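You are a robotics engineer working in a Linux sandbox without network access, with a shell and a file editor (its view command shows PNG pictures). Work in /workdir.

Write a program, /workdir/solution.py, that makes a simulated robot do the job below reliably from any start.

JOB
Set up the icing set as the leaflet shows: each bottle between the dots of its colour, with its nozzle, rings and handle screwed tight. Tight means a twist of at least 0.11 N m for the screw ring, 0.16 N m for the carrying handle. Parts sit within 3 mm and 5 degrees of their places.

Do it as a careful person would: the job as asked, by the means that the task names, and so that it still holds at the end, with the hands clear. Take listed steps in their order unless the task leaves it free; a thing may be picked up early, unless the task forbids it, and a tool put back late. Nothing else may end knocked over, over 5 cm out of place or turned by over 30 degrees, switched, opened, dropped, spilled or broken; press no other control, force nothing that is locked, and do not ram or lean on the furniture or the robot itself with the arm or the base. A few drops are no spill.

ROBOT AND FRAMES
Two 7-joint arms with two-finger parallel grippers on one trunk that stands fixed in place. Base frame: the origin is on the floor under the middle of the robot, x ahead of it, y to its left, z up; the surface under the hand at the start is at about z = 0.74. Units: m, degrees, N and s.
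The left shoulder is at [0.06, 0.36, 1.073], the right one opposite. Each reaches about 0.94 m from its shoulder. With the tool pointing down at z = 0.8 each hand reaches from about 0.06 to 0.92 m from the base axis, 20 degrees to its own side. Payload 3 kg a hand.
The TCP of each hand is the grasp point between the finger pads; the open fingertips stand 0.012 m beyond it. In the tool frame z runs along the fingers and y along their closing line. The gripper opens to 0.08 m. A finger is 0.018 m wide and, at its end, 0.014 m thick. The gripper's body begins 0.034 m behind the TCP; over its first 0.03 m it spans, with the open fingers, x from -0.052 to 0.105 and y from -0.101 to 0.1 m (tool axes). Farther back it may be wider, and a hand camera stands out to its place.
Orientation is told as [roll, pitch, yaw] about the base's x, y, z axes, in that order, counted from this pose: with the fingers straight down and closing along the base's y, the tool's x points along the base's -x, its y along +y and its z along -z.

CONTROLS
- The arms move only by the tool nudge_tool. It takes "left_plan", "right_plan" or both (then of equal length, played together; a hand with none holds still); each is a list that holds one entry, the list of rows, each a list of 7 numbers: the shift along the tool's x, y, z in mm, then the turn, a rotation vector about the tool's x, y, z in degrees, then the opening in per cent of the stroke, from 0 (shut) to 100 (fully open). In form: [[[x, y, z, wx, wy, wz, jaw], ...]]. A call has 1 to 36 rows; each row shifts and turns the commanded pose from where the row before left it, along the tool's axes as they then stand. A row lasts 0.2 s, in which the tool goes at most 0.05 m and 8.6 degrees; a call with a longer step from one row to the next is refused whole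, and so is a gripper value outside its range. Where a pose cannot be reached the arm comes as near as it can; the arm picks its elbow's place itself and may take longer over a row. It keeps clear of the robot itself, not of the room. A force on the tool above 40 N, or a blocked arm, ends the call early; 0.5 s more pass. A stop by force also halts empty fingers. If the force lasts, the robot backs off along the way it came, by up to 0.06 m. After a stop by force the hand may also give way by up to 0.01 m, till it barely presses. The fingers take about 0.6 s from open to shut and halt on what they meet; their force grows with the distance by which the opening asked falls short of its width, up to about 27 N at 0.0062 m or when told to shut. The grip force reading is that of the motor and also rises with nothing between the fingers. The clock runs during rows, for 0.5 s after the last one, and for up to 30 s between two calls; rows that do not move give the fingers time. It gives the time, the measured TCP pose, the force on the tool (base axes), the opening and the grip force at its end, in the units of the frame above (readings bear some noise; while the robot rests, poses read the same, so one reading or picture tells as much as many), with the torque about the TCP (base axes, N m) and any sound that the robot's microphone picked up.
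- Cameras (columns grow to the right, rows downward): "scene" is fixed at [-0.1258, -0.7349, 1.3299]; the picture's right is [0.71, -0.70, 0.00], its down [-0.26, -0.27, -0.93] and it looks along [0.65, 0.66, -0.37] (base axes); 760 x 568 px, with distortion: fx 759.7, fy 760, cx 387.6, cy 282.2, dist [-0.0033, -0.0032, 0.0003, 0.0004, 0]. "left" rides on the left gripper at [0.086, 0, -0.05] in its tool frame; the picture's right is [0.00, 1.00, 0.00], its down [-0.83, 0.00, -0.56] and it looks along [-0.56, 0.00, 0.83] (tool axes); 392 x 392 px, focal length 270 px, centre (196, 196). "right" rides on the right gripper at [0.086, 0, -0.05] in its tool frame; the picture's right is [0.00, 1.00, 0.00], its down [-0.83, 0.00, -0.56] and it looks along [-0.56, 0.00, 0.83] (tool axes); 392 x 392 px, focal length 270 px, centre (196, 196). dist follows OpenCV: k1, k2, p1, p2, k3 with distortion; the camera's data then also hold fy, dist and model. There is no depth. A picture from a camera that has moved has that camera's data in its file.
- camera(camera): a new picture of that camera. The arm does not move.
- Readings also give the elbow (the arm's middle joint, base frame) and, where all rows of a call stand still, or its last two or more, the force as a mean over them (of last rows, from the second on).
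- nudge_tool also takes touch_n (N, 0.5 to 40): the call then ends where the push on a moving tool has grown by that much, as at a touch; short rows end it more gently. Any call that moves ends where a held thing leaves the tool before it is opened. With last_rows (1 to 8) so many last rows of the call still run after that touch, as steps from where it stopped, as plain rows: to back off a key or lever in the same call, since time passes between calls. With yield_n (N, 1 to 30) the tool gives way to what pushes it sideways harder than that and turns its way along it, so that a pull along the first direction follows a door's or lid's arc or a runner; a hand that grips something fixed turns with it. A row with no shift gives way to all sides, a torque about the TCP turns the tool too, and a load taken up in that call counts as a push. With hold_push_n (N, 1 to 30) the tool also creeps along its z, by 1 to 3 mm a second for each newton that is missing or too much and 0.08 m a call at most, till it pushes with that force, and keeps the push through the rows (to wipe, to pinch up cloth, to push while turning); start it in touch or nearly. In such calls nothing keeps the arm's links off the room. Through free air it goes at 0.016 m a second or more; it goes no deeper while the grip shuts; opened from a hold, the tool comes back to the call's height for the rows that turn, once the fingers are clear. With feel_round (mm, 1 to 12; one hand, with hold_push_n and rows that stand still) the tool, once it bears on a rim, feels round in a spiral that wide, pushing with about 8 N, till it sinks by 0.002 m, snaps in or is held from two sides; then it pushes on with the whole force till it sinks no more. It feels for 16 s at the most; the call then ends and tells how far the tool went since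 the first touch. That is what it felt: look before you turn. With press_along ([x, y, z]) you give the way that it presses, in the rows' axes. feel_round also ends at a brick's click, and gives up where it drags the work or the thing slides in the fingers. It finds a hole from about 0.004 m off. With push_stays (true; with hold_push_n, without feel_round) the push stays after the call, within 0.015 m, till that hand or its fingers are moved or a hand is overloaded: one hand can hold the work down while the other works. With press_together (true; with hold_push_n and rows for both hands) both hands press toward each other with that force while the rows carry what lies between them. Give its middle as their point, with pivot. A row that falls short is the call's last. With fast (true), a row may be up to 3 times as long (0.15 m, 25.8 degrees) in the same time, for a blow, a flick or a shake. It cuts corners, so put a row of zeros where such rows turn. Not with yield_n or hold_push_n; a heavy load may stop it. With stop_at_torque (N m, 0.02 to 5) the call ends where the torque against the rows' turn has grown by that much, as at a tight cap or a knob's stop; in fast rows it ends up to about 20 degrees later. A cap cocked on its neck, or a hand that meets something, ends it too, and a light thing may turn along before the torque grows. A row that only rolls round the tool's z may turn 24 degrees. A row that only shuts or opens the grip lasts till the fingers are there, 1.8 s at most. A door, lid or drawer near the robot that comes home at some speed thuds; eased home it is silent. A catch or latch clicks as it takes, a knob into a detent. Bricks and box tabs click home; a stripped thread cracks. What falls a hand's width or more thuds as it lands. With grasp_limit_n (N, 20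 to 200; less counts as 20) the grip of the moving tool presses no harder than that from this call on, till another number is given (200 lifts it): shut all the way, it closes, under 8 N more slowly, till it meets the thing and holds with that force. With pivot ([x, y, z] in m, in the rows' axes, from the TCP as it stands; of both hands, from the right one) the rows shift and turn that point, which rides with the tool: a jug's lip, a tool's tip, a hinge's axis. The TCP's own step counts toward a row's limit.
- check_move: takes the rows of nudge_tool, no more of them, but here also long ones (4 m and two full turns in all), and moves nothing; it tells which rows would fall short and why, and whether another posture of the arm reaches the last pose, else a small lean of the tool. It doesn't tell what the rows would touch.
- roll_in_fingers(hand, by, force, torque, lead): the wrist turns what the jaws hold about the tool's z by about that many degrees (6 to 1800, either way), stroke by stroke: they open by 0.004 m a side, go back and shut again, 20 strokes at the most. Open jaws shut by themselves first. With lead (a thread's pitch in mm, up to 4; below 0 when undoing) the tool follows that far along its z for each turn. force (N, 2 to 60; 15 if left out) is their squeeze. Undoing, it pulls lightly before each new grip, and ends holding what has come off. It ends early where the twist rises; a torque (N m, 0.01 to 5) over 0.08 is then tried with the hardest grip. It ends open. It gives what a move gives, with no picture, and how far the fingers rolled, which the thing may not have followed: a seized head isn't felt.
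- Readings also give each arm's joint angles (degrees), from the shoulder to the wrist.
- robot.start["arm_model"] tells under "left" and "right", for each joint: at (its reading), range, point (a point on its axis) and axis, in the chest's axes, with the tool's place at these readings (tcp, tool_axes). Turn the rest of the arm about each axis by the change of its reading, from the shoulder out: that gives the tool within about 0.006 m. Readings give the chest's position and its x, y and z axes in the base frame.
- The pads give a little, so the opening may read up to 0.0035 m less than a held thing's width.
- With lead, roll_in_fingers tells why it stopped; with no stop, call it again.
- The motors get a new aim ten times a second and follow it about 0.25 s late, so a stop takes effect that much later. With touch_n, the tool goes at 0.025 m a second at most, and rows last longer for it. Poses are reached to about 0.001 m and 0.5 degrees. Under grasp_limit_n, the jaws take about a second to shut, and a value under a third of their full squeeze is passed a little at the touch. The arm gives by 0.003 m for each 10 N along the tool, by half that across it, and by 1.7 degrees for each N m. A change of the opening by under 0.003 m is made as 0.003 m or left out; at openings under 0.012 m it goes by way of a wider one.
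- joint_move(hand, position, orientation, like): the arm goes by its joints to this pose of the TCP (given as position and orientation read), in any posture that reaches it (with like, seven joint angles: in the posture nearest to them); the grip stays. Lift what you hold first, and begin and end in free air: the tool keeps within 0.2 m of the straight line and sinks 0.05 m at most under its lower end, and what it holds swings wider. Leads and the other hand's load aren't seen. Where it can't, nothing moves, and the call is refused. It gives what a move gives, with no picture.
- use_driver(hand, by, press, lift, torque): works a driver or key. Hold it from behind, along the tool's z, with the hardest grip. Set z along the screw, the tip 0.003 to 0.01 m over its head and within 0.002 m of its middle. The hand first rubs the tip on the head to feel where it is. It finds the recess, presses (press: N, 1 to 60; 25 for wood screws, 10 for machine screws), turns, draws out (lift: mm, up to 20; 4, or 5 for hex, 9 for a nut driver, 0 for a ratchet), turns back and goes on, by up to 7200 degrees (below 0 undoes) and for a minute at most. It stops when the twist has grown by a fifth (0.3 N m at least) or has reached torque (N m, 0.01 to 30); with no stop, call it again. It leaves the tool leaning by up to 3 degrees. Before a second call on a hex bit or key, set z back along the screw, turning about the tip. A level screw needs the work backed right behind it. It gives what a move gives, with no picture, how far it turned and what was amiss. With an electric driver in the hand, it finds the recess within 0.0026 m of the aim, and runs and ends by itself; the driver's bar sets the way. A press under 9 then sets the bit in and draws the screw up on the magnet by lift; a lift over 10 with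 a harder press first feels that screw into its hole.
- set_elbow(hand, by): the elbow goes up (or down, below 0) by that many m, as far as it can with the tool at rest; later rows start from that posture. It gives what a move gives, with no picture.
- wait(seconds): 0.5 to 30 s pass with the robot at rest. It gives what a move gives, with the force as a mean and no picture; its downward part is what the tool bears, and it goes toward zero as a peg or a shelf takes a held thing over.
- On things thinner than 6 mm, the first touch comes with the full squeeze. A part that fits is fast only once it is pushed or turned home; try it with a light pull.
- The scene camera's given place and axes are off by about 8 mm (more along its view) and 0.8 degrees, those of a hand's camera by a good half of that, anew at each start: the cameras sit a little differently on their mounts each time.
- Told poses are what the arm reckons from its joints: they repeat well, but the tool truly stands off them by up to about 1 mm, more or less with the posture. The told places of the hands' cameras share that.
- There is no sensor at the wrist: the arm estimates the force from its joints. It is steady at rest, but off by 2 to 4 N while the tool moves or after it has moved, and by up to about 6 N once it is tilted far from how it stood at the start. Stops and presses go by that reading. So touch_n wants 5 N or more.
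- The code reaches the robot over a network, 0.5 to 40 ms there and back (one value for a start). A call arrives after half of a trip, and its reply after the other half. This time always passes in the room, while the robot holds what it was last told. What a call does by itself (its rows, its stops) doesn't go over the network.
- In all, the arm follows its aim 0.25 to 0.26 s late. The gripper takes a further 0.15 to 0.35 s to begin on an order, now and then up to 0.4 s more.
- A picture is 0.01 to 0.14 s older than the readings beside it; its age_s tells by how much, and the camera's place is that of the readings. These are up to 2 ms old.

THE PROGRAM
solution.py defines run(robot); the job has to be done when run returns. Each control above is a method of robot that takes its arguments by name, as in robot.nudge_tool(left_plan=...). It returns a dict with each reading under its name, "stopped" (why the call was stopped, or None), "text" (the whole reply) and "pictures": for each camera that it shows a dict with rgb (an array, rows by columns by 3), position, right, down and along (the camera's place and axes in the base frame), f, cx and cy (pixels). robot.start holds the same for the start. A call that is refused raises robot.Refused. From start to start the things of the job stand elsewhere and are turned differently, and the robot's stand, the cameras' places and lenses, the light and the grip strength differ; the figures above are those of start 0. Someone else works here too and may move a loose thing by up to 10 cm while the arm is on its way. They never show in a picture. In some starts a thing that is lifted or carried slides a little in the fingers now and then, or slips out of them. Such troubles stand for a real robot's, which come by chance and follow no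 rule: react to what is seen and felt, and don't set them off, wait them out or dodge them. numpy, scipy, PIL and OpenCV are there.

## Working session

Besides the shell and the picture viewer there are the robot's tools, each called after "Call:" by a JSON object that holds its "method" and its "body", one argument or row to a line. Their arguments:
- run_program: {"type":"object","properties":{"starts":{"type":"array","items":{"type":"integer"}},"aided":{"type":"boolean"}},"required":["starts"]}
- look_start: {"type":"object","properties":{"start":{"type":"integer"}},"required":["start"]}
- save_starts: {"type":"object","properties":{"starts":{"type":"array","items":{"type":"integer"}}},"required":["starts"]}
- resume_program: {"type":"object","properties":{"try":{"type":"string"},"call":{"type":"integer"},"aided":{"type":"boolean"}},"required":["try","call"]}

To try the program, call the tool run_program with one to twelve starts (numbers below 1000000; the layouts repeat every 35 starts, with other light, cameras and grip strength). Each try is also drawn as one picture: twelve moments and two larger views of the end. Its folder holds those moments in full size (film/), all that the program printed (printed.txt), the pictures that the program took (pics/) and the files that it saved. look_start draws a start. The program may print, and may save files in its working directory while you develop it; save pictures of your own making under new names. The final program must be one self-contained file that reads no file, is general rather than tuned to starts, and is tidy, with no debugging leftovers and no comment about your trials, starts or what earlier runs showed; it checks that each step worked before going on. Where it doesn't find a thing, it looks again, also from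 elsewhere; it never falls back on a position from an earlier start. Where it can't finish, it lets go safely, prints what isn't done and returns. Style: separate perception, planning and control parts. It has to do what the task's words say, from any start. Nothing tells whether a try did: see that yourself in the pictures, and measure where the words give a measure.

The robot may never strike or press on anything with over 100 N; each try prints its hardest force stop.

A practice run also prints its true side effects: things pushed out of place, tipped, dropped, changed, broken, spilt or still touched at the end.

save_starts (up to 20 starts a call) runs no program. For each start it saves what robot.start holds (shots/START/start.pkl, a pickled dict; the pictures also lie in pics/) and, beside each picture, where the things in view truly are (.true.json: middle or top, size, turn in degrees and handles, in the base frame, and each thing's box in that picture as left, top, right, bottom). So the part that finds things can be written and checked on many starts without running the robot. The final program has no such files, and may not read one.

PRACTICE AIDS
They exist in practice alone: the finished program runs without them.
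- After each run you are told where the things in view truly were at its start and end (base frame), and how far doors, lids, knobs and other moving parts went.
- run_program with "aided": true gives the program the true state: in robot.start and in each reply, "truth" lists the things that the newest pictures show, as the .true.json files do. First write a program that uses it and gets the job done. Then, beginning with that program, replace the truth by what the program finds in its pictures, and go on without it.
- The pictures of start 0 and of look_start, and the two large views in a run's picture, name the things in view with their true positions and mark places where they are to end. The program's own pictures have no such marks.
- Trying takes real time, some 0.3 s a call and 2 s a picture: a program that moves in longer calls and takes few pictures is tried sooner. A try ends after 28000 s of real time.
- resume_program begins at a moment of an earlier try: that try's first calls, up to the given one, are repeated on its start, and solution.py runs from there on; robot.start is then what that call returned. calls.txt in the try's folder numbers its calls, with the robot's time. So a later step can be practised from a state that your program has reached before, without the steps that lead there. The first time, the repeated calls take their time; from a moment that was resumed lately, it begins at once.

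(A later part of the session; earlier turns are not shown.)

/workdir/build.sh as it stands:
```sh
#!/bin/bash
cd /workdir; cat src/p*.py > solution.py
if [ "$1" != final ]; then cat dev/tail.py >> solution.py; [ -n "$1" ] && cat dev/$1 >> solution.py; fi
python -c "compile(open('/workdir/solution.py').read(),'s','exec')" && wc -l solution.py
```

```bash
cd /workdir; sed -n 381,730p src/p7_ctrl.py; cat dev/tail.py
```

```text
                else move.take.shifted(part.pose.p - before.p))
        room = Obstacles(scene, arm.side, part).clearance(take, move.grasp.opening, retreat=Planner.HOVER)
        if take.gap(move.take)[0] > 0.006 or room < 0.0015 or strain(arm.side, take) == np.inf:
            return None
        part.misses[move.grasp.key] += 1
        arm.close_in(part, move.grasp, take)
        return arm

    def take(self, part, move):
        """Grasps a part and lifts it. Returns the arm, or None if the part lies otherwise than was planned for.

        A handle that sits cocked on its peg is set straight first, as it would take the rack along.
        """
        arm = self.approach(part, move)
        if arm:
            arm.shut_on(part)
            part.misses.clear()
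            if part is self.scene.handle and 4 < angle_between(part.pose.axis, UP) < 30:
                arm.straight(self.placing_pose(arm, arm.aim, Pose(part.pose.p)))
            arm.straight(arm.aim.shifted(0.03 * UP))
        return arm

    def placing_pose(self, arm, near, goal):
        """The tool pose close to near that puts the held part's base and axis on a goal."""
        part, grip = arm.load
        R = aligning(near.R @ grip.axis, goal.axis) @ near.R
        if part.kind.name == "bottle":
            sideways = goal.R.T @ R @ grip.R[:, 0]
            R = turn(goal.axis, -wrap(bearing(sideways), 90)) @ R
        return Pose(goal.p - R @ grip.p, R)

    def set_down(self, arm, near, goal):
        """Puts the held part on the table."""
        part = arm.load[0]
        self.travel(arm, self.placing_pose(arm, near, goal).shifted(0.04 * UP))
        self.measure_grip(arm)
        place = self.placing_pose(arm, near, goal)
        arm.straight(place.shifted(0.035 * UP))
        arm.feel(place.shifted(-0.008 * UP), 6)
        part.pose = place @ arm.load[1]
        arm.withdraw()
        if not is_upright(goal):
            part.lose()

    def hand_over(self, giver, move):
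        """Holds a part out for the other hand, which takes it over. Returns that hand and its move."""
        part, onward = giver.load[0], move.onward
        taker = self.arms[onward.side]
        part.misses[move.grasp.key] += 1
        self.travel(giver, self.placing_pose(giver, move.place, move.goal))
        taker.jaw = onward.grasp.opening
        self.go(taker, onward.take.backed(Planner.HOVER))
        self.measure_grip(giver)
        giver.straight(self.placing_pose(giver, move.place, move.goal))
        taker.close_in(part, onward.grasp, onward.take)
        taker.shut_on(part)
        giver.withdraw()
        part.misses.clear()
        return taker, onward

    def relay(self, part, move):
        """Brings a part to a bare place, from where it is easier to take."""
        arm = self.take(part, move)
        if arm and move.onward:
            arm, move = self.hand_over(arm, move)
        if arm:
            self.set_down(arm, move.place, move.goal)

    def drag(self, part, stroke):
        """Draws or pushes a part that can't be grasped where it is into the open, with the shut fingertips."""
        arm, first, pushing = self.arms[stroke.side], stroke.first, stroke.manner == "push"
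        arm.jaw = 0.0
        part.misses[stroke.manner] += 1
        self.travel(arm, first.shifted(0.02 * UP).backed(Planner.HOVER))
        arm.straight(first.shifted(0.02 * UP))
        if arm.feel(first if pushing else first.shifted(-0.005 * UP), 6):
            arm.straight(arm.aim.shifted((0.002 if pushing else -0.002) * UP))
        arm.feel(arm.aim.shifted(stroke.last.p - first.p), 15)
        arm.straight(arm.aim.backed(Planner.HOVER))
        part.pose = stroke.goal
        part.lose()

    def make_room(self, part, move):
        """Moves a neighbour aside if that makes a part much easier to take. Returns whether it set about it.

        The first time, the part is only put off, as the other steps may clear the way.
        """
        other = self.planner.plan_clearing(part, move.cost if move else np.inf)
        if other and other.kind is part.kind and part not in self.put_off:
            self.put_off.add(part)
            raise Setback(f"the {part.name} is hemmed in")
        if other:
            self.locate(other)
            move = self.planner.plan_relay(other)
            if move:
                self.relay(other, move)
        return other is not None

    def fetch(self, part, goal, straight=False):
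        """Takes a part with a hand that can bring it to a goal, by way of a bare place if need be."""
        planner = self.planner
        for _ in range(10):
            self.locate(part)
            direct = planner.plan(part, [(0, goal)], straight) if part.pose.axis[2] > 0.5 else None
            move = direct
            if direct is None or direct.cost > 3.3:
                detour = planner.plan_relay(part)
                move = detour if detour and (direct is None or detour.cost + 1.5 < direct.cost) else direct
                move = move or planner.plan_stroke(part)
                if (move is None or move.cost > 3.3) and self.make_room(part, move):
                    continue
            if move is None:
                part.lose()
                raise Setback(f"no way was found to take the {part.name}")
            if move is not direct:
                (self.drag if isinstance(move, Stroke) else self.relay)(part, move)
            elif self.take(part, move):
                return self.arms[move.side], move
        raise Setback(f"the {part.name} could not be brought within reach")

    def lower_onto(self, arm, place, goal, depth):
        """Lowers the held part onto a goal and gropes for the way in if it lands on a rim. Returns whether it is in."""
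        part = arm.load[0]
        offsets = np.vstack([0 * UP, circle(0.0012, 0, 6), circle(0.0023, 0, 9)])
        for offset in offsets if part is self.scene.handle else offsets[:1]:
            arm.straight(place.shifted(offset + (depth + 0.005) * UP))
            arm.feel(place.shifted(offset - 0.005 * UP), 6)
            if part.pose.p[2] - goal.p[2] > 0.0027 and part is not self.scene.handle:
                arm.feel_round(4)
            if part.pose.p[2] - goal.p[2] < 0.003:
                return True
        return False

    def insert(self, arm, move, locate, depth, gap):
        """Puts the held part onto the goal that locate measures in a view; it goes in by depth."""
        self.travel(arm, self.placing_pose(arm, move.place, move.goal).shifted((depth + gap) * UP))
        for _ in range(3):
            goal = locate(self.measure_grip(arm))
            place = self.placing_pose(arm, move.place, goal)
            if self.lower_onto(arm, place, goal, depth):
                return goal
            arm.straight(place.shifted((depth + gap) * UP))
        raise Setback(f"the {arm.load[0].name} would not go in")

    def sits_at(self, arm, part, goal, slack):
        """Whether a part is seen at a goal, from where the hand is or else from other sides."""
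        views = [arm.look()]
        for swing in (45, -45, None):
            fit = self.scene.measure(part, goal, views, 0.0015)
            if fit.support > Scene.SEEN and fit.pose.gap(goal)[0] < slack:
                part.pose = fit.pose
                return True
            if swing:
                views += self.look_at(arm, goal @ part.shape.middle, 0.22, swing, 55)
        return False

    def seat(self, part, goal, locate, depth, gap):
        """Puts a part into its socket and checks that it sits there."""
        self.locate(part)
        if part.pose.gap(goal)[0] > 0.003 or not is_upright(part.pose):
            arm, move = self.fetch(part, goal)
            goal = self.insert(arm, move, locate, depth, gap)
            arm.withdraw()
            if not self.sits_at(arm, part, goal, 0.004):
                part.lose()
                raise Setback(f"the {part.name} was not seen in its place")
        part.seated = True

    def start_thread(self, part, goal, locate, depth):
        """Puts a part on its thread and leaves the open fingers round it, in line with the thread."""
        arm, move = self.fetch(part, goal, straight=True)
        self.insert(arm, move, locate, depth, 0.012)
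        arm.release()
        part.seated, self.turned[part] = True, 0
        arm.straight(Pose(part.pose.p + move.grasp.height * UP, move.place.R))
        return arm

    def is_engaged(self, part, seat):
        """Whether a part has been turned on the thread that leads to a seat, and is still there."""
        return self.turned[part] > 0 and part.pose is not None and part.pose.gap(seat)[0] < 0.012

    def resume_thread(self, part):
        """Brings open fingers round a part that is on its thread already."""
        move = self.planner.plan(part, [(0, part.pose)], straight=True)
        arm = move and self.approach(part, move)
        if not arm:
            raise Setback(f"the {part.name} could not be taken up again")
        return arm

    def tighten(self, arm, part, seat):
        """Turns a part until it stops twice at the torque; undoes it if that comes too early or not at all."""
        thread, stops = self.THREADS[part.kind.name], 0
        while stops < 2 and self.turned[part] < 1.6 * thread.travel:
            turned, stopped = arm.roll(120 if stops else 720, thread.torque, thread.lead)
            if "hold nothing" in stopped:
                part.lose()
                raise Setback(f"the {part.name} left its thread")
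            self.turned[part] += max(turned, 20)
            stops = stops + 1 if "torque asked" in stopped else 0
        run_down = stops == 2 and self.turned[part] > 0.5 * thread.travel
        if not run_down:
            arm.roll(-min(self.turned.pop(part) + 360, 1800), 2 * thread.torque, -thread.lead)
            part.lose()
        else:
            part.pose = seat
        arm.withdraw()
        arm.unwind()
        if not run_down:
            raise Setback(f"the {part.name} did not run down its thread")
        if not self.sits_at(arm, part, seat, 0.005):
            raise Setback(f"the {part.name} was not seen in its place")
        part.seated = True
        self.tight.add(part)

    # The leaflet's steps

    def measure_caddy(self, view):
        if not self.scene.confirm_caddy([view]):
            self.doubt_caddy("caddy")

    def measure_bottle(self, colour, view):
        if not self.scene.confirm(self.scene.bottles[colour], [view]):
            self.doubt_caddy(f"{colour} bottle")

    def seat_bottle(self, colour):
        def locate(view):
            self.measure_caddy(view)
            return self.scene.pocket(colour)

        self.seat(self.scene.bottles[colour], self.scene.pocket(colour), locate, CADDY_HEIGHT - POCKET_FLOOR, 0.04)

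    def seat_nozzle(self, colour):
        def locate(view):
            self.measure_bottle(colour, view)
            return self.scene.on_neck(colour, NECK_TOP - SPIGOT)

        self.seat(self.scene.nozzles[colour], self.scene.on_neck(colour, NECK_TOP - SPIGOT), locate, SPIGOT, 0.022)

    def screw_ring(self, colour):
        def locate(view):
            self.measure_bottle(colour, view)
            return scene.on_neck(colour, RING_START)

        scene, ring = self.scene, self.ring_on.get(colour)
        if self.is_engaged(ring, scene.on_neck(colour, RING_SEAT)):
            arm = self.resume_thread(ring)
        else:
            goal = scene.on_neck(colour, RING_START)
            self.ring_on.pop(colour, None)
            ring = min((ring for ring in scene.rings if ring not in self.ring_on.values()),
                       key=lambda ring: (ring.pose is None, ring in self.put_off, ring.pose and ring.pose.gap(goal)[0]))
            self.ring_on[colour] = ring
            arm = self.start_thread(ring, goal, locate, 0.0365)
        self.tighten(arm, ring, scene.on_neck(colour, RING_SEAT))

    def screw_handle(self):
        def locate(view):
            self.measure_caddy(view)
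            return scene.on_stud(HANDLE_START)

        scene, handle = self.scene, self.scene.handle
        arm = (self.resume_thread(handle) if self.is_engaged(handle, scene.on_stud(0)) else
               self.start_thread(handle, scene.on_stud(HANDLE_START), locate, 0.009))
        self.tighten(arm, handle, scene.on_stud(0))

    # The whole job

    def open_stages(self):
        """What is still to do, stage by stage in the leaflet's order; each step is (what is amiss, its action)."""
        scene = self.scene
        stages = [
            [(f"the {c} bottle is not in its pocket", partial(self.seat_bottle, c))
             for c in COLOURS if not scene.bottles[c].seated],
            [(f"the {c} bottle has no nozzle", partial(self.seat_nozzle, c))
             for c in COLOURS if not scene.nozzles[c].seated],
            [(f"the {c} bottle has no tight ring", partial(self.screw_ring, c))
             for c in COLOURS if self.ring_on.get(c) not in self.tight],
            [("the handle is not tight on the caddy", self.screw_handle)] if scene.handle not in self.tight else []]
        return [stage for stage in stages if stage]

    def put_aside(self, arm):
        """Lifts the held part clear and stands it on a bare place, or else lays it back as it was."""
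        arm.straight(arm.aim.shifted(np.clip(1.05 - arm.aim.p[2], 0, 0.05) * UP))
        landing = self.planner.landing(arm.side, arm.load[0], arm.grasp)
        self.set_down(arm, *(landing[1:] if landing else arm.origin))

    def free_hands(self):
        """Puts down what a hand still holds and draws the fingers clear."""
        for arm in self.arms.values():
            if arm.load:
                arm.check_hold()
                self.caddy_in_doubt |= arm.load is None and np.linalg.norm((arm.pose.p - self.scene.caddy.p)[:2]) < 0.2
        for arm in sorted(self.arms.values(), key=lambda arm: arm.load is not None):
            if arm.load and not self.arms[OTHER[arm.side]].load:
                self.put_aside(arm)
            elif arm.grasp:
                arm.withdraw()

    def prepare(self):
        """Frees the hands and finds whatever is unknown, in doubt or has been dropped."""
        self.free_hands()
        if not self.surveyed:
            self.survey()
        for _ in range(2):
            for part in self.scene.parts:
                if part.pose is None and part.last_seen is not None:
                    self.search(part)
            if self.caddy_in_doubt:
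                self.search_caddy()

    def let_go(self):
        """Lets go of what a hand could not put down in a proper place."""
        for arm in self.arms.values():
            if arm.load:
                arm.give_up()
                arm.withdraw()

    def finish(self):
        self.free_hands()
        for arm in self.arms.values():
            self.park(arm)

    def attempt(self, action):
        try:
            action()
            return True
        except (Setback, self.robot.Refused) as setback:
            print(f"Setback: {setback}.")
            return False

    def perform(self):
        """Works through the stages in order, trying each step several times. Returns what is left undone."""
        tries = Counter()
        while self.open_stages() and any(self.attempt(self.prepare) for _ in range(3)):
            amiss, action = min(self.open_stages()[0], key=lambda step: tries[step[0]])
            if tries[amiss] == self.ATTEMPTS:
                break
            tries[amiss] += 1
            self.attempt(action)
        any(self.attempt(action) for action in (self.finish, self.finish, lambda: (self.let_go(), self.finish())))
        return [amiss for stage in self.open_stages() for amiss, _ in stage]


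def run(robot):
    undone = Job(robot).perform()
    print("Not done: " + "; ".join(undone) + "." if undone else "The icing set is assembled.")


# ======================= development harness =======================
import os as _os
import pickle as _pk, time as _time, traceback as _tb, builtins as _bi
_LOG = []
class _D: truth = []; n = 0; calls = 0; t = 0; known = {}
def _log(*a):
    if not _LOG: _LOG.append(open('log.txt', 'w'))
    _LOG[0].write('%6.1f ' % _D.t + ' '.join(str(x) for x in a) + '\n'); _LOG[0].flush()
def print(*a):
    _log('PRINT', *a); _bi.print('%.0f' % _D.t, *a)
_r = lambda x, k=1: np.round(np.asarray(x, float), k).tolist()
def _true(key, m):
    c = [t for t in _D.truth if key in t['name']]
    return min(c, key=lambda t: np.linalg.norm(m - t['centre'])) if c else None
def _cmp(kind, colour, pose):
    key = {'ring': 'screw', 'handle': 'handle', 'rack': 'rack'}.get(kind.name, colour)
    m = pose @ vec(0, 0, {'ring': .007, 'rack': .013}.get(kind.name, kind.shape.height / 2)); t = _true(key, m)
    s = 'at %s tilt %.1f' % (_r(m, 4), angle_between(pose.axis, UP))
    if t: s += ' err %s tilt %d' % (_r((m - t['centre']) * 1e3), t['tilt']) + (' yaw %.1f' % wrap(bearing(pose.R[:, 0]) - t['yaw'], 90) if kind.name == 'bottle' else '')
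    return s
class _Robot:
    def __init__(s, r): s._r = r; s.start = r.start; s.Refused = r.Refused; _D.truth = r.start.get('truth') or []; _D.t = r.start.get('time', 0)
    def __getattr__(s, name):
        def f(**k):
            _D.calls += 1; r = getattr(s._r, name)(**k); _D.t = r.get('time', _D.t)
            if r.get('truth'): _D.truth = r['truth']
            if name == 'camera':
                _D.last = (r['pictures'][k['camera']], k['camera']); return r
            h = k.get('hand') or ('left' if 'left_plan' in k else 'right'); o = {a: b for a, b in k.items() if 'plan' not in a and a not in ('hand', 'press_along')}
            if name != 'check_move':
                _log('  #%d' % _D.calls, name[:5], h[0], len(k[h + '_plan'][0]) if h + '_plan' in k else '', o or '', r[h + '_position'], _r(r[h + '_orientation'], 0), 'F', r[h + '_wrist_force'], 'op', r[h + '_opening'], 'j' + ','.join('%.0f' % x for x in r[h + '_joint angles']), 'E%s' % _r(r[h + '_elbow'], 2) if name == 'set_elbow' else '',
                     ('STOP ' + r['stopped'].replace('the force on the tool changed by as much as was asked', 'TOUCH|').split('|')[0][:160]) if r['stopped'] else '', {a: b for a, b in r.items() if not a.startswith(('left', 'right', 'chest', 'stopped')) and a not in ("text", "time", "truth", "pictures", "head pan, tilt")} or '')
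            return r
        return f
_look = Arm.look
def _look2(s):
    v = _look(s); _D.n += 1; v.n = _D.n
    _pk.dump(dict(pic=_D.last[0], tool=(s.pose.p, s.pose.R), opening=s.opening, mount=s.mount, side=s.side, truth=_D.truth, load=s.load and (s.load[0].kind.name, s.load[0].colour, s.load[1].p, s.load[1].R)), open('v%03d.pkl' % _D.n, 'wb'))
    _log('  #%d view %d' % (_D.calls, _D.n), s.side); _watch(); return v
Arm.look = _look2
def _watch():
    for t in _D.truth:
        if 'screw' in t['name']: continue
        k = t['name']; o = _D.known.get(k)
        if o and (np.linalg.norm(np.array(o['centre']) - t['centre']) > .004 or abs(o['tilt'] - t['tilt']) > 4): _log('    TRUE', k, t['centre'], 'yaw', t['yaw'], 'tilt', t['tilt'], 'was', o['centre'])
        _D.known[k] = t
_refit = Scene.measure; _D.quiet = 0
def _refit2(s, part, pose, views, *a, **k):
    f = _refit(s, part, pose, views, *a, **k)
    if not _D.quiet: _log('    refit', part.name, [v.n for v in views], 'sup %.2f seen %.2f' % (f.support, f.seen), 'moved', _r((f.pose.p - pose.p) * 1e3), _cmp(part.kind, part.colour, f.pose))
    return f
Scene.measure = _refit2
_cand = Scene.candidates
def _cand2(s, part, views, near=None):
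    _D.quiet += 1; t0 = _time.time(); F = _cand(s, part, views, near); _D.quiet -= 1
    _log('    find', part.name, [v.n for v in views], '%.1fs' % (_time.time() - t0), *['| %.2f %s' % (f.support, _cmp(part.kind, part.colour, f.pose)) for f in F[:2]]); return F
Scene.candidates = _cand2
_fh = fit_held
def fit_held(part, grip, view):
    f = _fh(part, grip, view); g = view.tool.inverse() @ f.pose
    _log('    held', part.name, view.n, 'sup %.2f' % f.support, 'base moved', _r((g.p - grip.p) * 1e3), 'turn', _r(Rotation.from_matrix(g.R @ grip.R.T).as_rotvec(degrees=True)), _cmp(part.kind, part.colour, f.pose)); return f
_fo = fit_outline
def fit_outline(shape, start, *a, **k):
    f = _fo(shape, start, *a, **k)
    if shape is CADDY: _log('    caddy sup %.2f seen %.2f' % (f.support, f.seen), _r((f.pose.p - start.p) * 1e3), _r(f.pose.p, 4), 'turn %.1f' % f.pose.gap(start)[1])
    return f
_feel = Arm.feel; _fr = Arm.feel_round
def _ins(s, arm, move, locate, *a, **k):
    def loc(v):
        _D.goal = locate(v); return _D.goal
    g = _insert(s, arm, move, loc, *a, **k); _log('    INSERTED', arm.load[0].name, _r((arm.load[0].pose.p - g.p) * 1e3)); return g
_insert = Job.insert; Job.insert = _ins
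def _fr2(s, w):
    _log('    TOUCH', s.load[0].name, _r((s.load[0].pose.p - _D.goal.p) * 1e3)); return _fr(s, w)
Arm.feel_round = _fr2
_cal = calibrate
def calibrate(views, caddy):
    r = _cal(views, caddy); _log('    calibrate', r and (_r(r[0][:3] * 1e3), _r(np.degrees(r[0][3:]), 2), _r(r[1].p, 4)))
    if r: _pk.dump(r[0], open('mount_%s.pkl' % _D.last[1], 'wb'))
    return r
_plan = Planner.plan
def _plan2(s, part, goals, *a, **k):
    t0 = _time.time(); m = _plan(s, part, goals, *a, **k)
    _log('    plan', part.name, '%.1fs' % (_time.time() - t0), m and (m.side, 'cost %.2f' % m.cost, _r(m.grasp.key, 4), _r(m.take.p, 3), _r(posture(m.side, m.take), 2), _r(m.place.p, 3), _r(posture(m.side, m.place), 2))); return m
Planner.plan = _plan2
_ph = Planner.plan_handover
def _ph2(s, part, start):
    t0 = _time.time(); m = _ph(s, part, start)
    _log('    handover', part.name, '%.1fs' % (_time.time() - t0), m and (m.side, 'cost %.2f' % m.cost, _r(m.grasp.key, 4), _r(m.goal.p, 3), _r(m.goal.axis, 2), _r(posture(m.side, m.place), 2), _r(posture(m.onward.side, m.onward.take), 2))); return m
Planner.plan_handover = _ph2
for _n in ('seat_bottle', 'seat_nozzle', 'screw_ring', 'screw_handle', 'survey', 'relay', 'search', 'search_caddy', 'put_aside', 'inspect', 'tighten', 'insert', 'set_down', 'take', 'hand_over', 'resume_thread', 'drag', 'make_room'):
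    def _w(f, n):
        def g(s, *a, **k):
            _log('==' if n[:2] in ('se', 'sc', 'su') else '--', n, *[getattr(x, 'name', x) for x in a if isinstance(x, (str, Part))]); return f(s, *a, **k)
        return g
    setattr(Job, _n, _w(getattr(Job, _n), _n))
def _dump(s, why):
    sc = s.scene; _D.dumps = getattr(_D, 'dumps', 0) + 1
    f = lambda p: p and (p.p, p.R)
    _pk.dump(dict(caddy=f(sc.caddy), leaflet=f(sc.leaflet), table=sc.table, parts=[(f(p.pose), p.seated) for p in [sc.rack] + sc.parts]), open('scene%02d.pkl' % _D.dumps, 'wb')); _log('    DUMP', _D.dumps, why)
def _w2(f, n):
    def g(s, *a, **k):
        _dump(s, n); return f(s, *a, **k)
    return g
Job.relay = _w2(Job.relay, 'relay'); Job.search = _w2(Job.search, 'search'); Job.drag = _w2(Job.drag, 'drag'); Job.inspect = _w2(Job.inspect, 'inspect')
_unf = Arm.unfold
def _unf2(s):
    d = wrap(s.wrist - posture(s.side, s.pose)[3])
    if abs(d) > 50: _log('    WRIST off', s.side, '%.0f' % d)
    return _unf(s)
Arm.unfold = _unf2
_run = run
def run(robot):
    t0 = _time.time()
    try: _run(_Robot(robot))
    except Exception: _log(_tb.format_exc()); _bi.print(_tb.format_exc()[-700:])
    _bi.print('sim %.0f real %.0f calls %d views %d' % (_D.t, _time.time() - t0, _D.calls, _D.n))
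```

```bash
cd /workdir/dev; export OMP_NUM_THREADS=1 OPENBLAS_NUM_THREADS=1; python mkres.py 24 96 3 seat_nozzle pink
```

```text
2428 solution.py
call 102
```

Call:
{"method": "resume_program", "body": {
  "try": "024_start96",
  "call": 102,
  "aided": true
}}

```text
start 96: the program ran to its end; ended at 616 s after 180 calls; force stops 0; side effects: none; picture: runs/028_start96/film.png
truly, at the start (base frame, m): marble caddy middle [0.725, 0.193, 0.764], turned -88.0 degrees; chocolate icing bottle middle [0.629, 0.478, 0.789], turned 107.0 degrees; silver star nozzle middle [0.771, -0.122, 0.767], turned -99.0 degrees; pink icing bottle middle [0.774, 0.395, 0.789], turned -119.0 degrees; gold round nozzle middle [0.789, -0.014, 0.767], turned -99.0 degrees; green icing bottle middle [0.553, 0.347, 0.789], turned -98.0 degrees; blue leaf nozzle middle [0.78, -0.068, 0.767], turned -99.0 degrees; screw ring middle [0.691, 0.015, 0.747], turned -74.0 degrees; screw ring middle [0.659, -0.061, 0.747], turned -104.0 degrees; screw ring middle [0.689, -0.129, 0.747], turned -99.0 degrees; carrying handle middle [0.752, -0.196, 0.76], turned -79.0 degrees; nozzle rack middle [0.775, -0.098, 0.753], turned -99.0 degrees; icing set leaflet middle [0.948, 0.268, 0.873], turned -89.0 degrees
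truly, at the end (base frame, m): marble caddy middle [0.725, 0.193, 0.764], turned -88.0 degrees; chocolate icing bottle middle [0.751, 0.242, 0.799], turned 62.0 degrees; silver star nozzle middle [0.771, -0.122, 0.767], turned -99.0 degrees; pink icing bottle middle [0.669, 0.192, 0.799], turned -178.0 degrees; gold round nozzle middle [0.669, 0.191, 0.861], turned 107.0 degrees; green icing bottle middle [0.755, 0.146, 0.799], turned -148.0 degrees; blue leaf nozzle middle [0.78, -0.068, 0.767], turned -99.0 degrees; screw ring middle [0.691, 0.015, 0.747], turned -74.0 degrees; screw ring middle [0.659, -0.061, 0.747], turned -104.0 degrees; screw ring middle [0.689, -0.129, 0.747], turned -99.0 degrees; carrying handle middle [0.752, -0.196, 0.76], turned -79.0 degrees; icing set leaflet middle [0.948, 0.268, 0.873], turned -89.0 degrees; nozzle rack middle [0.775, -0.098, 0.753], turned -99.0 degrees
414 Setback: stopped in row 9 (left hand): the held thing left the tool; the commanded pose is now the measured one.
490 Setback: stopped in row 9 (left hand): the held thing left the tool; the commanded pose is now the measured one.
580 Setback: the fingers did not close on the gold nozzle.
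616 The icing set is assembled.
sim 616 real 502 calls 180 views 34
```

```bash
cd /workdir; ./S 28 96 | cut -c1-220 | head -70
```

```text
## 028_start96
f.73/105(105,e2) drag f.65/103(104,e2) f.64/102(104,e2) relay f.71/107(105,e2) f.69/106(105,e2) relay hand_over !413.6 the held thing left the tool f.87/107(105,e1) f.79/106(105,e1) relay elbow hand_over elbow !489.5 the
```

```bash
cd /workdir; ./L 28 96 380 620 230 | grep -v "plan " | head -150
```

```text
 382.9 #49 nudge r 5 [0.476,-0.0033,0.8577] [0.0,-1.0,82.0] F [-0.6,-0.2,-1.4] op 0.0799 
 384.9 #51 nudge r 7 [0.4654,0.0094,0.8578] [0.0,-1.0,37.0] F [-0.7,-1.0,-0.4] op 0.0799 
 386.8 #52 nudge r 7 [0.4568,0.0225,0.8578] [0.0,-1.0,-8.0] F [0.7,-0.9,0.4] op 0.0799 
 386.8 find gold nozzle [11,12] 4.9s | 0.69 at [0.4783,0.0199,0.7495] tilt 106.2 err [0.3,1.9,0.5] tilt 105 | 0.68 at [0.4783,0.0198,0.7496] tilt 105.8 err [0.3,1.8,0.6] tilt 105
 386.8 handover gold nozzle 4.3s (left,cost 0.85,[0.003,129.0,0.037,0.004],[0.44,0.1,0.93],[0.26,-0.72,0.64],[0.45,-77.22,101.77,-63.63],[0.47,73.68,48.78,-157.14])
 386.8 DUMP 8 relay
 386.8 -- relay gold nozzle
 386.8 -- take gold nozzle
 399.9 #54 nudge r 16 [0.3405,-0.4694,1.0801] [0.0,0.0,0.0] F [1.0,0.2,-0.5] op 0.0799 
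 402.1 #55 nudge l 8 [0.4048,0.2159,0.9655] [9.0,7.0,-46.0] F [1.9,-0.5,1.9] op 0.0497 
 404.2 #56 nudge l 8 [0.4709,-0.0374,0.8503] [2.0,23.0,-92.0] F [1.8,-0.8,0.1] op 0.0497 
 404.2 refit gold nozzle [13] sup 0.73 seen 1.00 moved [-0.0,-1.0,-2.2] at [0.4783,0.019,0.7479] tilt 104.5 err [0.3,1.0,-1.1] tilt 105
 404.2 refit gold nozzle [11,12,13] sup 0.69 seen 1.00 moved [0.0,0.1,1.3] at [0.4783,0.0192,0.7495] tilt 103.5 err [0.3,1.2,0.5] tilt 105
 405.5 #58 nudge l 3 [0.474,-0.0168,0.7931] [3.0,25.0,-92.0] F [0.6,0.9,0.5] op 0.0367 
 409.0 #59 nudge l 15 {touch_n: 12} [0.4777,0.0008,0.7567] [3.0,25.0,-92.0] F [-0.2,-2.4,8.1] op 0.0367 
 410.2 #60 nudge l 1 [0.4771,0.0004,0.7565] [3.0,25.0,-92.0] F [-1.4,-2.3,7.5] op 0.0224 
 411.3 #61 nudge l 3 [0.4776,0.0017,0.7841] [3.0,25.0,-92.0] F [1.1,-0.8,-1.4] op 0.0224 
 411.3 -- hand_over
 413.6 #62 nudge l 9 [0.4691,0.0252,0.819] [-5.0,3.0,-46.0] F [1.5,-0.3,1.0] op 0.0 STOP stopped in row 9 (left hand): the held thing left the tool; the commanded pose is now the measured one 
 413.6 PRINT Setback: stopped in row 9 (left hand): the held thing left the tool; the commanded pose is now the measured one.
 414.3 #63 nudge l 1 [0.4691,0.0253,0.819] [-5.0,3.0,-46.0] F [1.8,0.1,0.3] op 0.0 
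 415.4 #64 nudge l 1 [0.4692,0.0253,0.819] [-5.0,3.0,-46.0] F [1.8,0.0,0.2] op 0.037 
 416.8 #65 nudge l 4 [0.4789,0.0273,0.918] [-5.0,3.0,-46.0] F [0.9,-0.5,1.1] op 0.037 
 416.8 DUMP 9 search
 416.8 == search gold nozzle
 418.9 #66 nudge l 8 [0.3989,0.0335,0.9664] [0.0,6.0,1.0] F [0.5,0.8,1.1] op 0.0799 
 418.9 TRUE gold round nozzle [0.506,-0.028,0.749] yaw 39.0 tilt 105 was [0.478,0.018,0.749]
 420.7 #68 nudge l 6 [0.4234,0.0612,0.9663] [-0.0,5.0,-38.0] F [1.7,-0.4,1.6] op 0.0799 
 422.6 #69 nudge l 7 [0.4534,0.0943,0.9658] [0.0,6.0,-84.0] F [0.9,-2.1,2.2] op 0.0799 
 422.6 find gold nozzle [14,15] 0.5s | 0.87 at [0.5066,-0.0286,0.7493] tilt 107.1 err [0.6,-0.6,0.3] tilt 105 | 0.47 at [0.5025,-0.0208,0.7607] tilt 0.0 err [-3.5,7.2,11.7] tilt 105
 422.6 refit ring [14,15] sup 0.96 seen 0.82 moved [0.2,-0.6,-0.1] at [0.6592,-0.0612,0.7466] tilt 0.0 err [0.2,-0.2,-0.4] tilt 0
 422.6 refit ring [14,15] sup 0.95 seen 0.83 moved [0.3,-0.1,-0.1] at [0.6918,0.0152,0.7466] tilt 0.1 err [0.8,0.2,-0.4] tilt 0
 422.6 DUMP 10 inspect
 422.6 -- inspect gold nozzle
 425.1 #71 nudge l 6 [0.515,-0.007,0.8585] [-0.0,-1.0,-111.0] F [1.5,0.2,0.5] op 0.0799 
 427.1 #73 nudge l 7 [0.4992,-0.0139,0.8581] [0.0,-1.0,-66.0] F [-0.6,0.9,1.4] op 0.0799 
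 429.1 #74 nudge l 7 [0.4848,-0.0208,0.8577] [-0.0,-1.0,-21.0] F [-0.1,0.6,1.0] op 0.0799 
 429.1 find gold nozzle [16,17] 0.6s | 0.79 at [0.5064,-0.0286,0.75] tilt 106.0 err [0.4,-0.6,1.0] tilt 105 | 0.78 at [0.5064,-0.0286,0.75] tilt 106.0 err [0.4,-0.6,1.0] tilt 105
 429.1 == seat_nozzle pink
 429.1 handover gold nozzle 6.6s (right,cost 0.96,[0.003,136.0,0.037,0.004],[0.52,-0.1,0.88],[0.26,0.72,0.64],[0.45,96.12,88.03,41.06],[0.53,-70.34,52.07,8.39])
 429.1 DUMP 11 relay
 429.1 -- relay gold nozzle
 429.1 -- take gold nozzle
 440.2 #76 nudge l 16 [0.3407,0.47,1.0801] [-0.0,-0.0,-0.0] F [-0.6,0.8,1.0] op 0.0799 
 441.6 #77 set_e r {by: 0.15} [0.3404,-0.4693,1.0803] [0.0,0.0,0.0] F [-1.1,-0.3,0.8] op 0.0799 E[-0.12,-0.34,1.35] 
 444.0 #78 nudge r 9 [0.4026,-0.2336,0.9699] [-13.0,6.0,56.0] F [1.2,-0.5,-0.9] op 0.05 
 446.5 #79 nudge r 10 [0.4719,0.0306,0.8457] [1.0,30.0,121.0] F [0.1,-1.1,-0.4] op 0.05 
 446.5 refit gold nozzle [18] sup 0.79 seen 1.00 moved [-0.0,1.2,-1.8] at [0.5064,-0.0276,0.7486] tilt 104.9 err [0.4,0.4,-0.4] tilt 105
 446.5 refit gold nozzle [16,17,18] sup 0.69 seen 1.00 moved [-0.1,-0.8,2.0] at [0.5064,-0.0282,0.7502] tilt 106.1 err [0.4,-0.2,1.2] tilt 105
 447.9 #81 nudge r 3 [0.4872,0.0052,0.7938] [2.0,30.0,123.0] F [-1.0,0.2,-0.4] op 0.037 
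 451.4 #82 nudge r 15 {touch_n: 12} [0.4981,-0.0133,0.7561] [1.0,30.0,123.0] F [0.3,-1.1,2.2] op 0.037 
 452.5 #83 nudge r 1 [0.4981,-0.0132,0.7563] [1.0,30.0,123.0] F [0.0,0.0,0.0] op 0.0227 
 453.6 #84 nudge r 3 [0.4985,-0.0137,0.7861] [2.0,30.0,123.0] F [0.9,0.1,-0.3] op 0.0227 
 453.6 -- hand_over
 456.2 #85 nudge r 10 [0.504,-0.034,0.8089] [1.0,6.0,67.0] F [-0.4,-0.8,-0.3] op 0.0227 
 458.8 #86 nudge r 10 [0.5098,-0.055,0.833] [23.0,11.0,10.0] F [-1.3,-2.0,-1.2] op 0.0227 
 461.3 #87 nudge r 10 [0.5151,-0.0773,0.8575] [31.0,47.0,-37.0] F [-0.4,-2.0,-0.8] op 0.0227 
 464.0 #88 nudge r 11 [0.5209,-0.0993,0.8823] [-91.0,68.0,180.0] F [-2.2,-1.9,-1.8] op 0.0227 
 465.2 #89 set_e l {by: 0.15} [0.3409,0.4697,1.0801] [0.0,0.0,-0.0] F [1.5,-0.1,0.9] op 0.0799 E[-0.11,0.32,1.35] 
 468.9 #90 nudge l 15 [0.552,-0.0112,0.9593] [-46.0,23.0,0.0] F [1.6,-3.1,0.8] op 0.0278 
 468.9 TRUE gold round nozzle [0.524,-0.085,0.891] yaw 160.0 tilt 49 was [0.506,-0.028,0.749]
 468.9 held gold nozzle 19 sup 0.61 base moved [-1.0,-0.1,0.3] turn [-0.2,-0.7,0.5] at [0.5249,-0.085,0.8921] tilt 50.8 err [0.9,0.0,1.1] tilt 49
 469.8 #92 nudge r 1 [0.5211,-0.0997,0.8821] [-93.0,68.0,178.0] F [-2.3,-2.5,-2.9] op 0.0227 
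 470.9 #93 nudge l 3 [0.5366,-0.0542,0.9203] [-46.0,23.0,0.0] F [1.5,2.0,0.9] op 0.0278 
 474.2 #94 nudge l 14 {touch_n: 12} [0.5262,-0.0832,0.8949] [-46.0,23.0,0.0] F [-0.4,2.7,4.2] op 0.0278 
 475.4 #95 nudge l 1 [0.5259,-0.0829,0.8944] [-46.0,23.0,0.0] F [-0.4,1.0,3.1] op 0.0162 
 476.3 #96 nudge r 1 [0.5211,-0.0997,0.8824] [-93.0,68.0,178.0] F [-2.2,-1.4,-2.1] op 0.0367 
 477.6 #97 nudge r 4 [0.5221,-0.1999,0.8813] [-93.0,68.0,178.0] F [-2.1,-3.0,-1.7] op 0.0367 
 477.6 == set_down
 478.9 #98 set_e r {by: 0.15} [0.5222,-0.1997,0.881] [-93.0,68.0,178.0] F [-3.0,-2.6,-3.1] op 0.0367 E[0.29,-0.43,1.3] 
 481.9 #99 nudge r 12 [0.4267,-0.341,0.9851] [24.0,44.0,-44.0] F [-1.8,-1.8,-1.7] op 0.0367 
 484.6 #100 nudge r 11 [0.3405,-0.4699,1.0802] [-0.0,0.0,0.0] F [0.3,-1.0,0.5] op 0.0367 
 487.1 #101 nudge l 9 [0.5027,-0.0321,0.8486] [-24.0,6.0,-36.0] F [0.5,-1.8,0.8] op 0.0162 
 489.5 #102 nudge l 9 [0.4802,0.0196,0.8039] [0.0,0.0,-80.0] F [1.8,1.0,-0.5] op 0.0 STOP stopped in row 9 (left hand): the held thing left the tool; the commanded pose is now the measured one 
 489.5 PRINT Setback: stopped in row 9 (left hand): the held thing left the tool; the commanded pose is now the measured one.
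 490.2 #103 nudge l 1 [0.4803,0.0197,0.804] [-0.0,0.0,-80.0] F [1.8,1.0,-0.4] op 0.0 
 491.1 #104 nudge l 1 [0.4804,0.0197,0.804] [-0.0,0.0,-80.0] F [1.8,0.9,-0.4] op 0.027 
 492.4 #105 nudge l 4 [0.4797,0.0195,0.9035] [0.0,0.0,-80.0] F [1.7,-0.6,0.3] op 0.027 
 492.4 DUMP 12 search
 492.4 == search gold nozzle
 494.2 #106 nudge l 6 [0.4526,0.019,0.9321] [-2.0,2.0,-43.0] F [-0.1,0.0,1.8] op 0.0797 
 496.1 #107 nudge l 7 [0.4194,0.0182,0.967] [0.0,6.0,1.0] F [0.7,0.2,1.9] op 0.0797 
 496.1 TRUE gold round nozzle [0.443,0.033,0.749] yaw 64.0 tilt 105 was [0.524,-0.085,0.891]
 497.9 #109 nudge l 6 [0.4449,0.0463,0.9664] [0.0,5.0,-38.0] F [0.7,0.4,0.2] op 0.0797 
 499.8 #110 nudge l 7 [0.4741,0.0797,0.9664] [-0.0,6.0,-84.0] F [1.7,-0.2,3.0] op 0.0797 
 499.8 find gold nozzle [20,21] 5.1s | 0.69 at [0.4437,0.0335,0.7502] tilt 105.0 err [0.7,0.5,1.2] tilt 105 | 0.67 at [0.4436,0.0334,0.7503] tilt 104.4 err [0.6,0.4,1.3] tilt 105
 499.8 refit ring [20,21] sup 0.93 seen 1.00 moved [0.4,-0.5,0.1] at [0.6594,-0.061,0.7468] tilt 0.0 err [0.4,-0.0,-0.2] tilt 0
 499.8 refit ring [20,21] sup 0.94 seen 1.00 moved [0.7,0.1,0.1] at [0.6921,0.0153,0.7468] tilt 0.1 err [1.1,0.3,-0.2] tilt 0
 499.8 DUMP 13 inspect
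 499.8 -- inspect gold nozzle
 506.7 #112 nudge l 5 [0.4403,0.0563,0.859] [0.0,-1.0,-80.0] F [3.5,0.6,1.5] op 0.0797 
 508.9 #114 nudge l 7 [0.4299,0.0427,0.8588] [-0.0,-1.0,-35.0] F [2.6,-0.1,1.5] op 0.0797 
 510.9 #115 nudge l 7 [0.421,0.0295,0.8587] [-0.0,-1.0,9.0] F [1.6,0.2,1.4] op 0.0797 
 510.9 find gold nozzle [22,23] 0.6s | 0.78 at [0.4436,0.0331,0.7498] tilt 104.1 err [0.6,0.1,0.8] tilt 105 | 0.78 at [0.4436,0.0331,0.7498] tilt 103.8 err [0.6,0.1,0.8] tilt 105
 510.9 == seat_nozzle pink
 510.9 handover gold nozzle 5.7s (left,cost 0.98,[0.003,129.0,0.037,0.004],[0.44,0.1,0.93],[0.26,-0.72,0.64],[0.45,-77.22,101.77,-63.63],[0.47,73.68,48.78,-157.14])
 510.9 DUMP 14 relay
 510.9 -- relay gold nozzle
 510.9 -- take gold nozzle
 519.4 #117 nudge l 8 [0.4989,0.0083,0.8477] [-0.0,25.0,-25.0] F [0.7,-2.3,0.1] op 0.0497 
 519.4 refit gold nozzle [24] sup 0.71 seen 1.00 moved [-0.3,0.4,-1.0] at [0.4432,0.0334,0.7488] tilt 104.0 err [0.2,0.4,-0.2] tilt 105
 519.4 refit gold nozzle [22,23,24] sup 0.74 seen 1.00 moved [0.2,-0.2,0.8] at [0.4434,0.0332,0.7498] tilt 103.6 err [0.4,0.2,0.8] tilt 105
 520.8 #119 nudge l 3 [0.4754,0.0182,0.7935] [1.0,25.0,-24.0] F [-0.5,-1.9,0.6] op 0.0367 
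 524.4 #120 nudge l 15 {touch_n: 12} [0.4602,0.0257,0.7559] [1.0,25.0,-24.0] F [0.6,-1.2,0.4] op 0.0367 
 525.5 #121 nudge l 1 [0.4602,0.0257,0.7559] [1.0,25.0,-24.0] F [0.7,-1.3,0.5] op 0.0224 
 526.6 #122 nudge l 3 [0.46,0.0259,0.7862] [1.0,25.0,-24.0] F [0.1,-2.3,0.2] op 0.0224 
 526.6 -- hand_over
 528.8 #123 nudge l 8 [0.4541,0.0486,0.8315] [-12.0,32.0,14.0] F [-0.4,-2.5,1.7] op 0.0224 
 530.9 #124 nudge l 8 [0.4478,0.0739,0.8809] [5.0,62.0,66.0] F [-1.3,-2.0,4.0] op 0.0224 
 533.2 #125 nudge l 9 [0.4413,0.1008,0.9316] [99.0,48.0,164.0] F [-0.4,-0.9,2.2] op 0.0224 
 535.4 #126 nudge r 7 [0.3808,-0.322,1.058] [14.0,-6.0,42.0] F [0.2,-0.9,-0.4] op 0.0275 
 537.3 #127 nudge r 7 [0.4249,-0.1599,1.0341] [12.0,-30.0,87.0] F [-1.1,-1.5,0.0] op 0.0275 
 539.4 #128 nudge r 8 [0.4721,0.0113,1.009] [-31.0,-42.0,152.0] F [-1.6,-2.4,-0.9] op 0.0275 
 539.4 TRUE gold round nozzle [0.445,0.086,0.942] yaw 157.0 tilt 52 was [0.443,0.033,0.749]
 539.4 held gold nozzle 25 sup 0.72 base moved [-0.0,-0.2,0.8] turn [-0.2,0.6,0.9] at [0.445,0.0854,0.9436] tilt 49.0 err [-0.0,-0.6,1.6] tilt 52
 540.2 #130 nudge l 1 [0.4413,0.1005,0.9318] [98.0,47.0,163.0] F [-2.0,-0.6,3.7] op 0.0224 
 541.4 #131 nudge r 3 [0.457,0.054,0.971] [-31.0,-42.0,152.0] F [-1.1,-2.7,0.4] op 0.0275 
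 544.7 #132 nudge r 14 {touch_n: 12} [0.4464,0.0835,0.9447] [-31.0,-42.0,152.0] F [-0.2,-1.3,-0.9] op 0.0275 
 545.8 #133 nudge r 1 [0.4465,0.0835,0.9448] [-31.0,-42.0,152.0] F [-0.6,-1.7,0.0] op 0.0165 
 546.9 #134 nudge l 1 [0.4411,0.1005,0.9316] [98.0,47.0,163.0] F [-0.6,-0.9,3.1] op 0.0365 
 548.2 #135 nudge l 4 [0.4795,0.1933,0.9222] [98.0,47.0,163.0] F [-2.0,-1.6,3.7] op 0.0365 
 548.2 == set_down
 550.2 #136 nudge l 7 [0.4349,0.283,0.9728] [14.0,64.0,84.0] F [-0.1,-1.5,1.5] op 0.0365 
 552.1 #137 nudge l 7 [0.385,0.3802,1.0289] [-18.0,26.0,31.0] F [0.4,0.4,2.1] op 0.0365 
 554.1 #138 nudge l 7 [0.3396,0.4701,1.0801] [-0.0,-0.0,-0.0] F [2.3,0.0,1.6] op 0.0365 
 556.1 #139 nudge r 7 [0.4616,0.0557,0.8825] [8.0,-26.0,117.0] F [0.0,0.1,-1.1] op 0.0165 
 558.4 #140 nudge r 9 [0.4798,0.0196,0.8021] [0.0,-0.0,90.0] F [-0.2,-0.5,-0.2] op 0.0165 
 558.4 TRUE gold round nozzle [0.479,0.019,0.798] yaw 95.0 tilt 2 was [0.445,0.086,0.942]
 558.4 held gold nozzle 26 sup 0.57 base moved [-1.9,0.2,1.3] turn [1.0,-0.6,0.0] at [0.4792,0.0219,0.7985] tilt 0.8 err [0.2,2.9,0.5] tilt 2
 559.2 #142 nudge r 1 [0.4799,0.018,0.7984] [1.0,0.0,90.0] F [0.3,0.2,-0.6] op 0.0165 
 562.5 #143 nudge r 15 {touch_n: 6} [0.4808,0.0176,0.7648] [1.0,0.0,90.0] F [-0.3,-1.3,-1.5] op 0.0162 STOP stopped in row 14 (right hand): TOUCH 
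 563.6 #144 nudge r 1 [0.4808,0.0177,0.7648] [1.0,0.0,90.0] F [-0.3,-1.3,-1.5] op 0.0273 
 564.9 #145 nudge r 4 [0.4828,0.0176,0.8645] [1.0,0.0,90.0] F [0.0,-0.1,-0.7] op 0.0273 
 564.9 -- take gold nozzle
 567.5 #146 nudge r 8 [0.411,-0.2251,0.9728] [0.0,0.0,45.0] F [0.0,-0.4,-0.9] op 0.0273 
 569.6 #147 nudge r 8 [0.3398,-0.4693,1.0813] [-0.0,-0.0,-0.0] F [0.2,-0.3,-0.2] op 0.0273 
 571.7 #148 nudge l 7 [0.4048,0.2602,0.9799] [0.0,0.0,-37.0] F [1.2,-0.7,0.5] op 0.0505 
 573.8 #149 nudge l 8 [0.48,0.0195,0.8649] [0.0,0.0,-80.0] F [1.2,0.1,1.6] op 0.0505 
 573.8 TRUE gold round nozzle [0.48,0.017,0.76] yaw 96.0 tilt 0 was [0.479,0.019,0.798]
 573.8 refit gold nozzle [27] sup 0.98 seen 1.00 moved [0.3,-4.1,-0.1] at [0.4803,0.0159,0.7603] tilt 0.0 err [0.3,-1.1,0.3] tilt 0
 575.0 #151 nudge l 3 [0.4802,0.0153,0.805] [0.0,-0.0,-80.0] F [-0.5,2.8,0.2] op 0.0346 
 578.4 #152 nudge l 14 {touch_n: 12} [0.4807,0.0149,0.7645] [0.0,-0.0,-80.0] F [1.0,-0.3,-0.1] op 0.0346 
 579.5 #153 nudge l 1 [0.4807,0.0149,0.7645] [0.0,-0.0,-79.0] F [1.0,-0.2,0.8] op 0.0 
 579.5 PRINT Setback: the fingers did not close on the gold nozzle.
 580.6 #154 nudge l 1 [0.4807,0.0149,0.7645] [0.0,-0.0,-79.0] F [1.0,-0.1,0.8] op 0.034 
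 581.9 #155 nudge l 4 [0.4802,0.0151,0.8643] [0.0,-0.0,-79.0] F [2.6,-0.6,2.0] op 0.034 
 581.9 DUMP 15 search
 581.9 == search gold nozzle
 583.6 #156 nudge l 6 [0.4526,0.0154,0.9116] [-2.0,2.0,-43.0] F [0.3,0.0,0.3] op 0.0797 
 585.6 #157 nudge l 7 [0.4199,0.0151,0.9662] [-0.0,6.0,1.0] F [-0.4,0.6,0.5] op 0.0797 
```

```bash
cd /workdir; ./build.sh
```

```text
2411 solution.py
```

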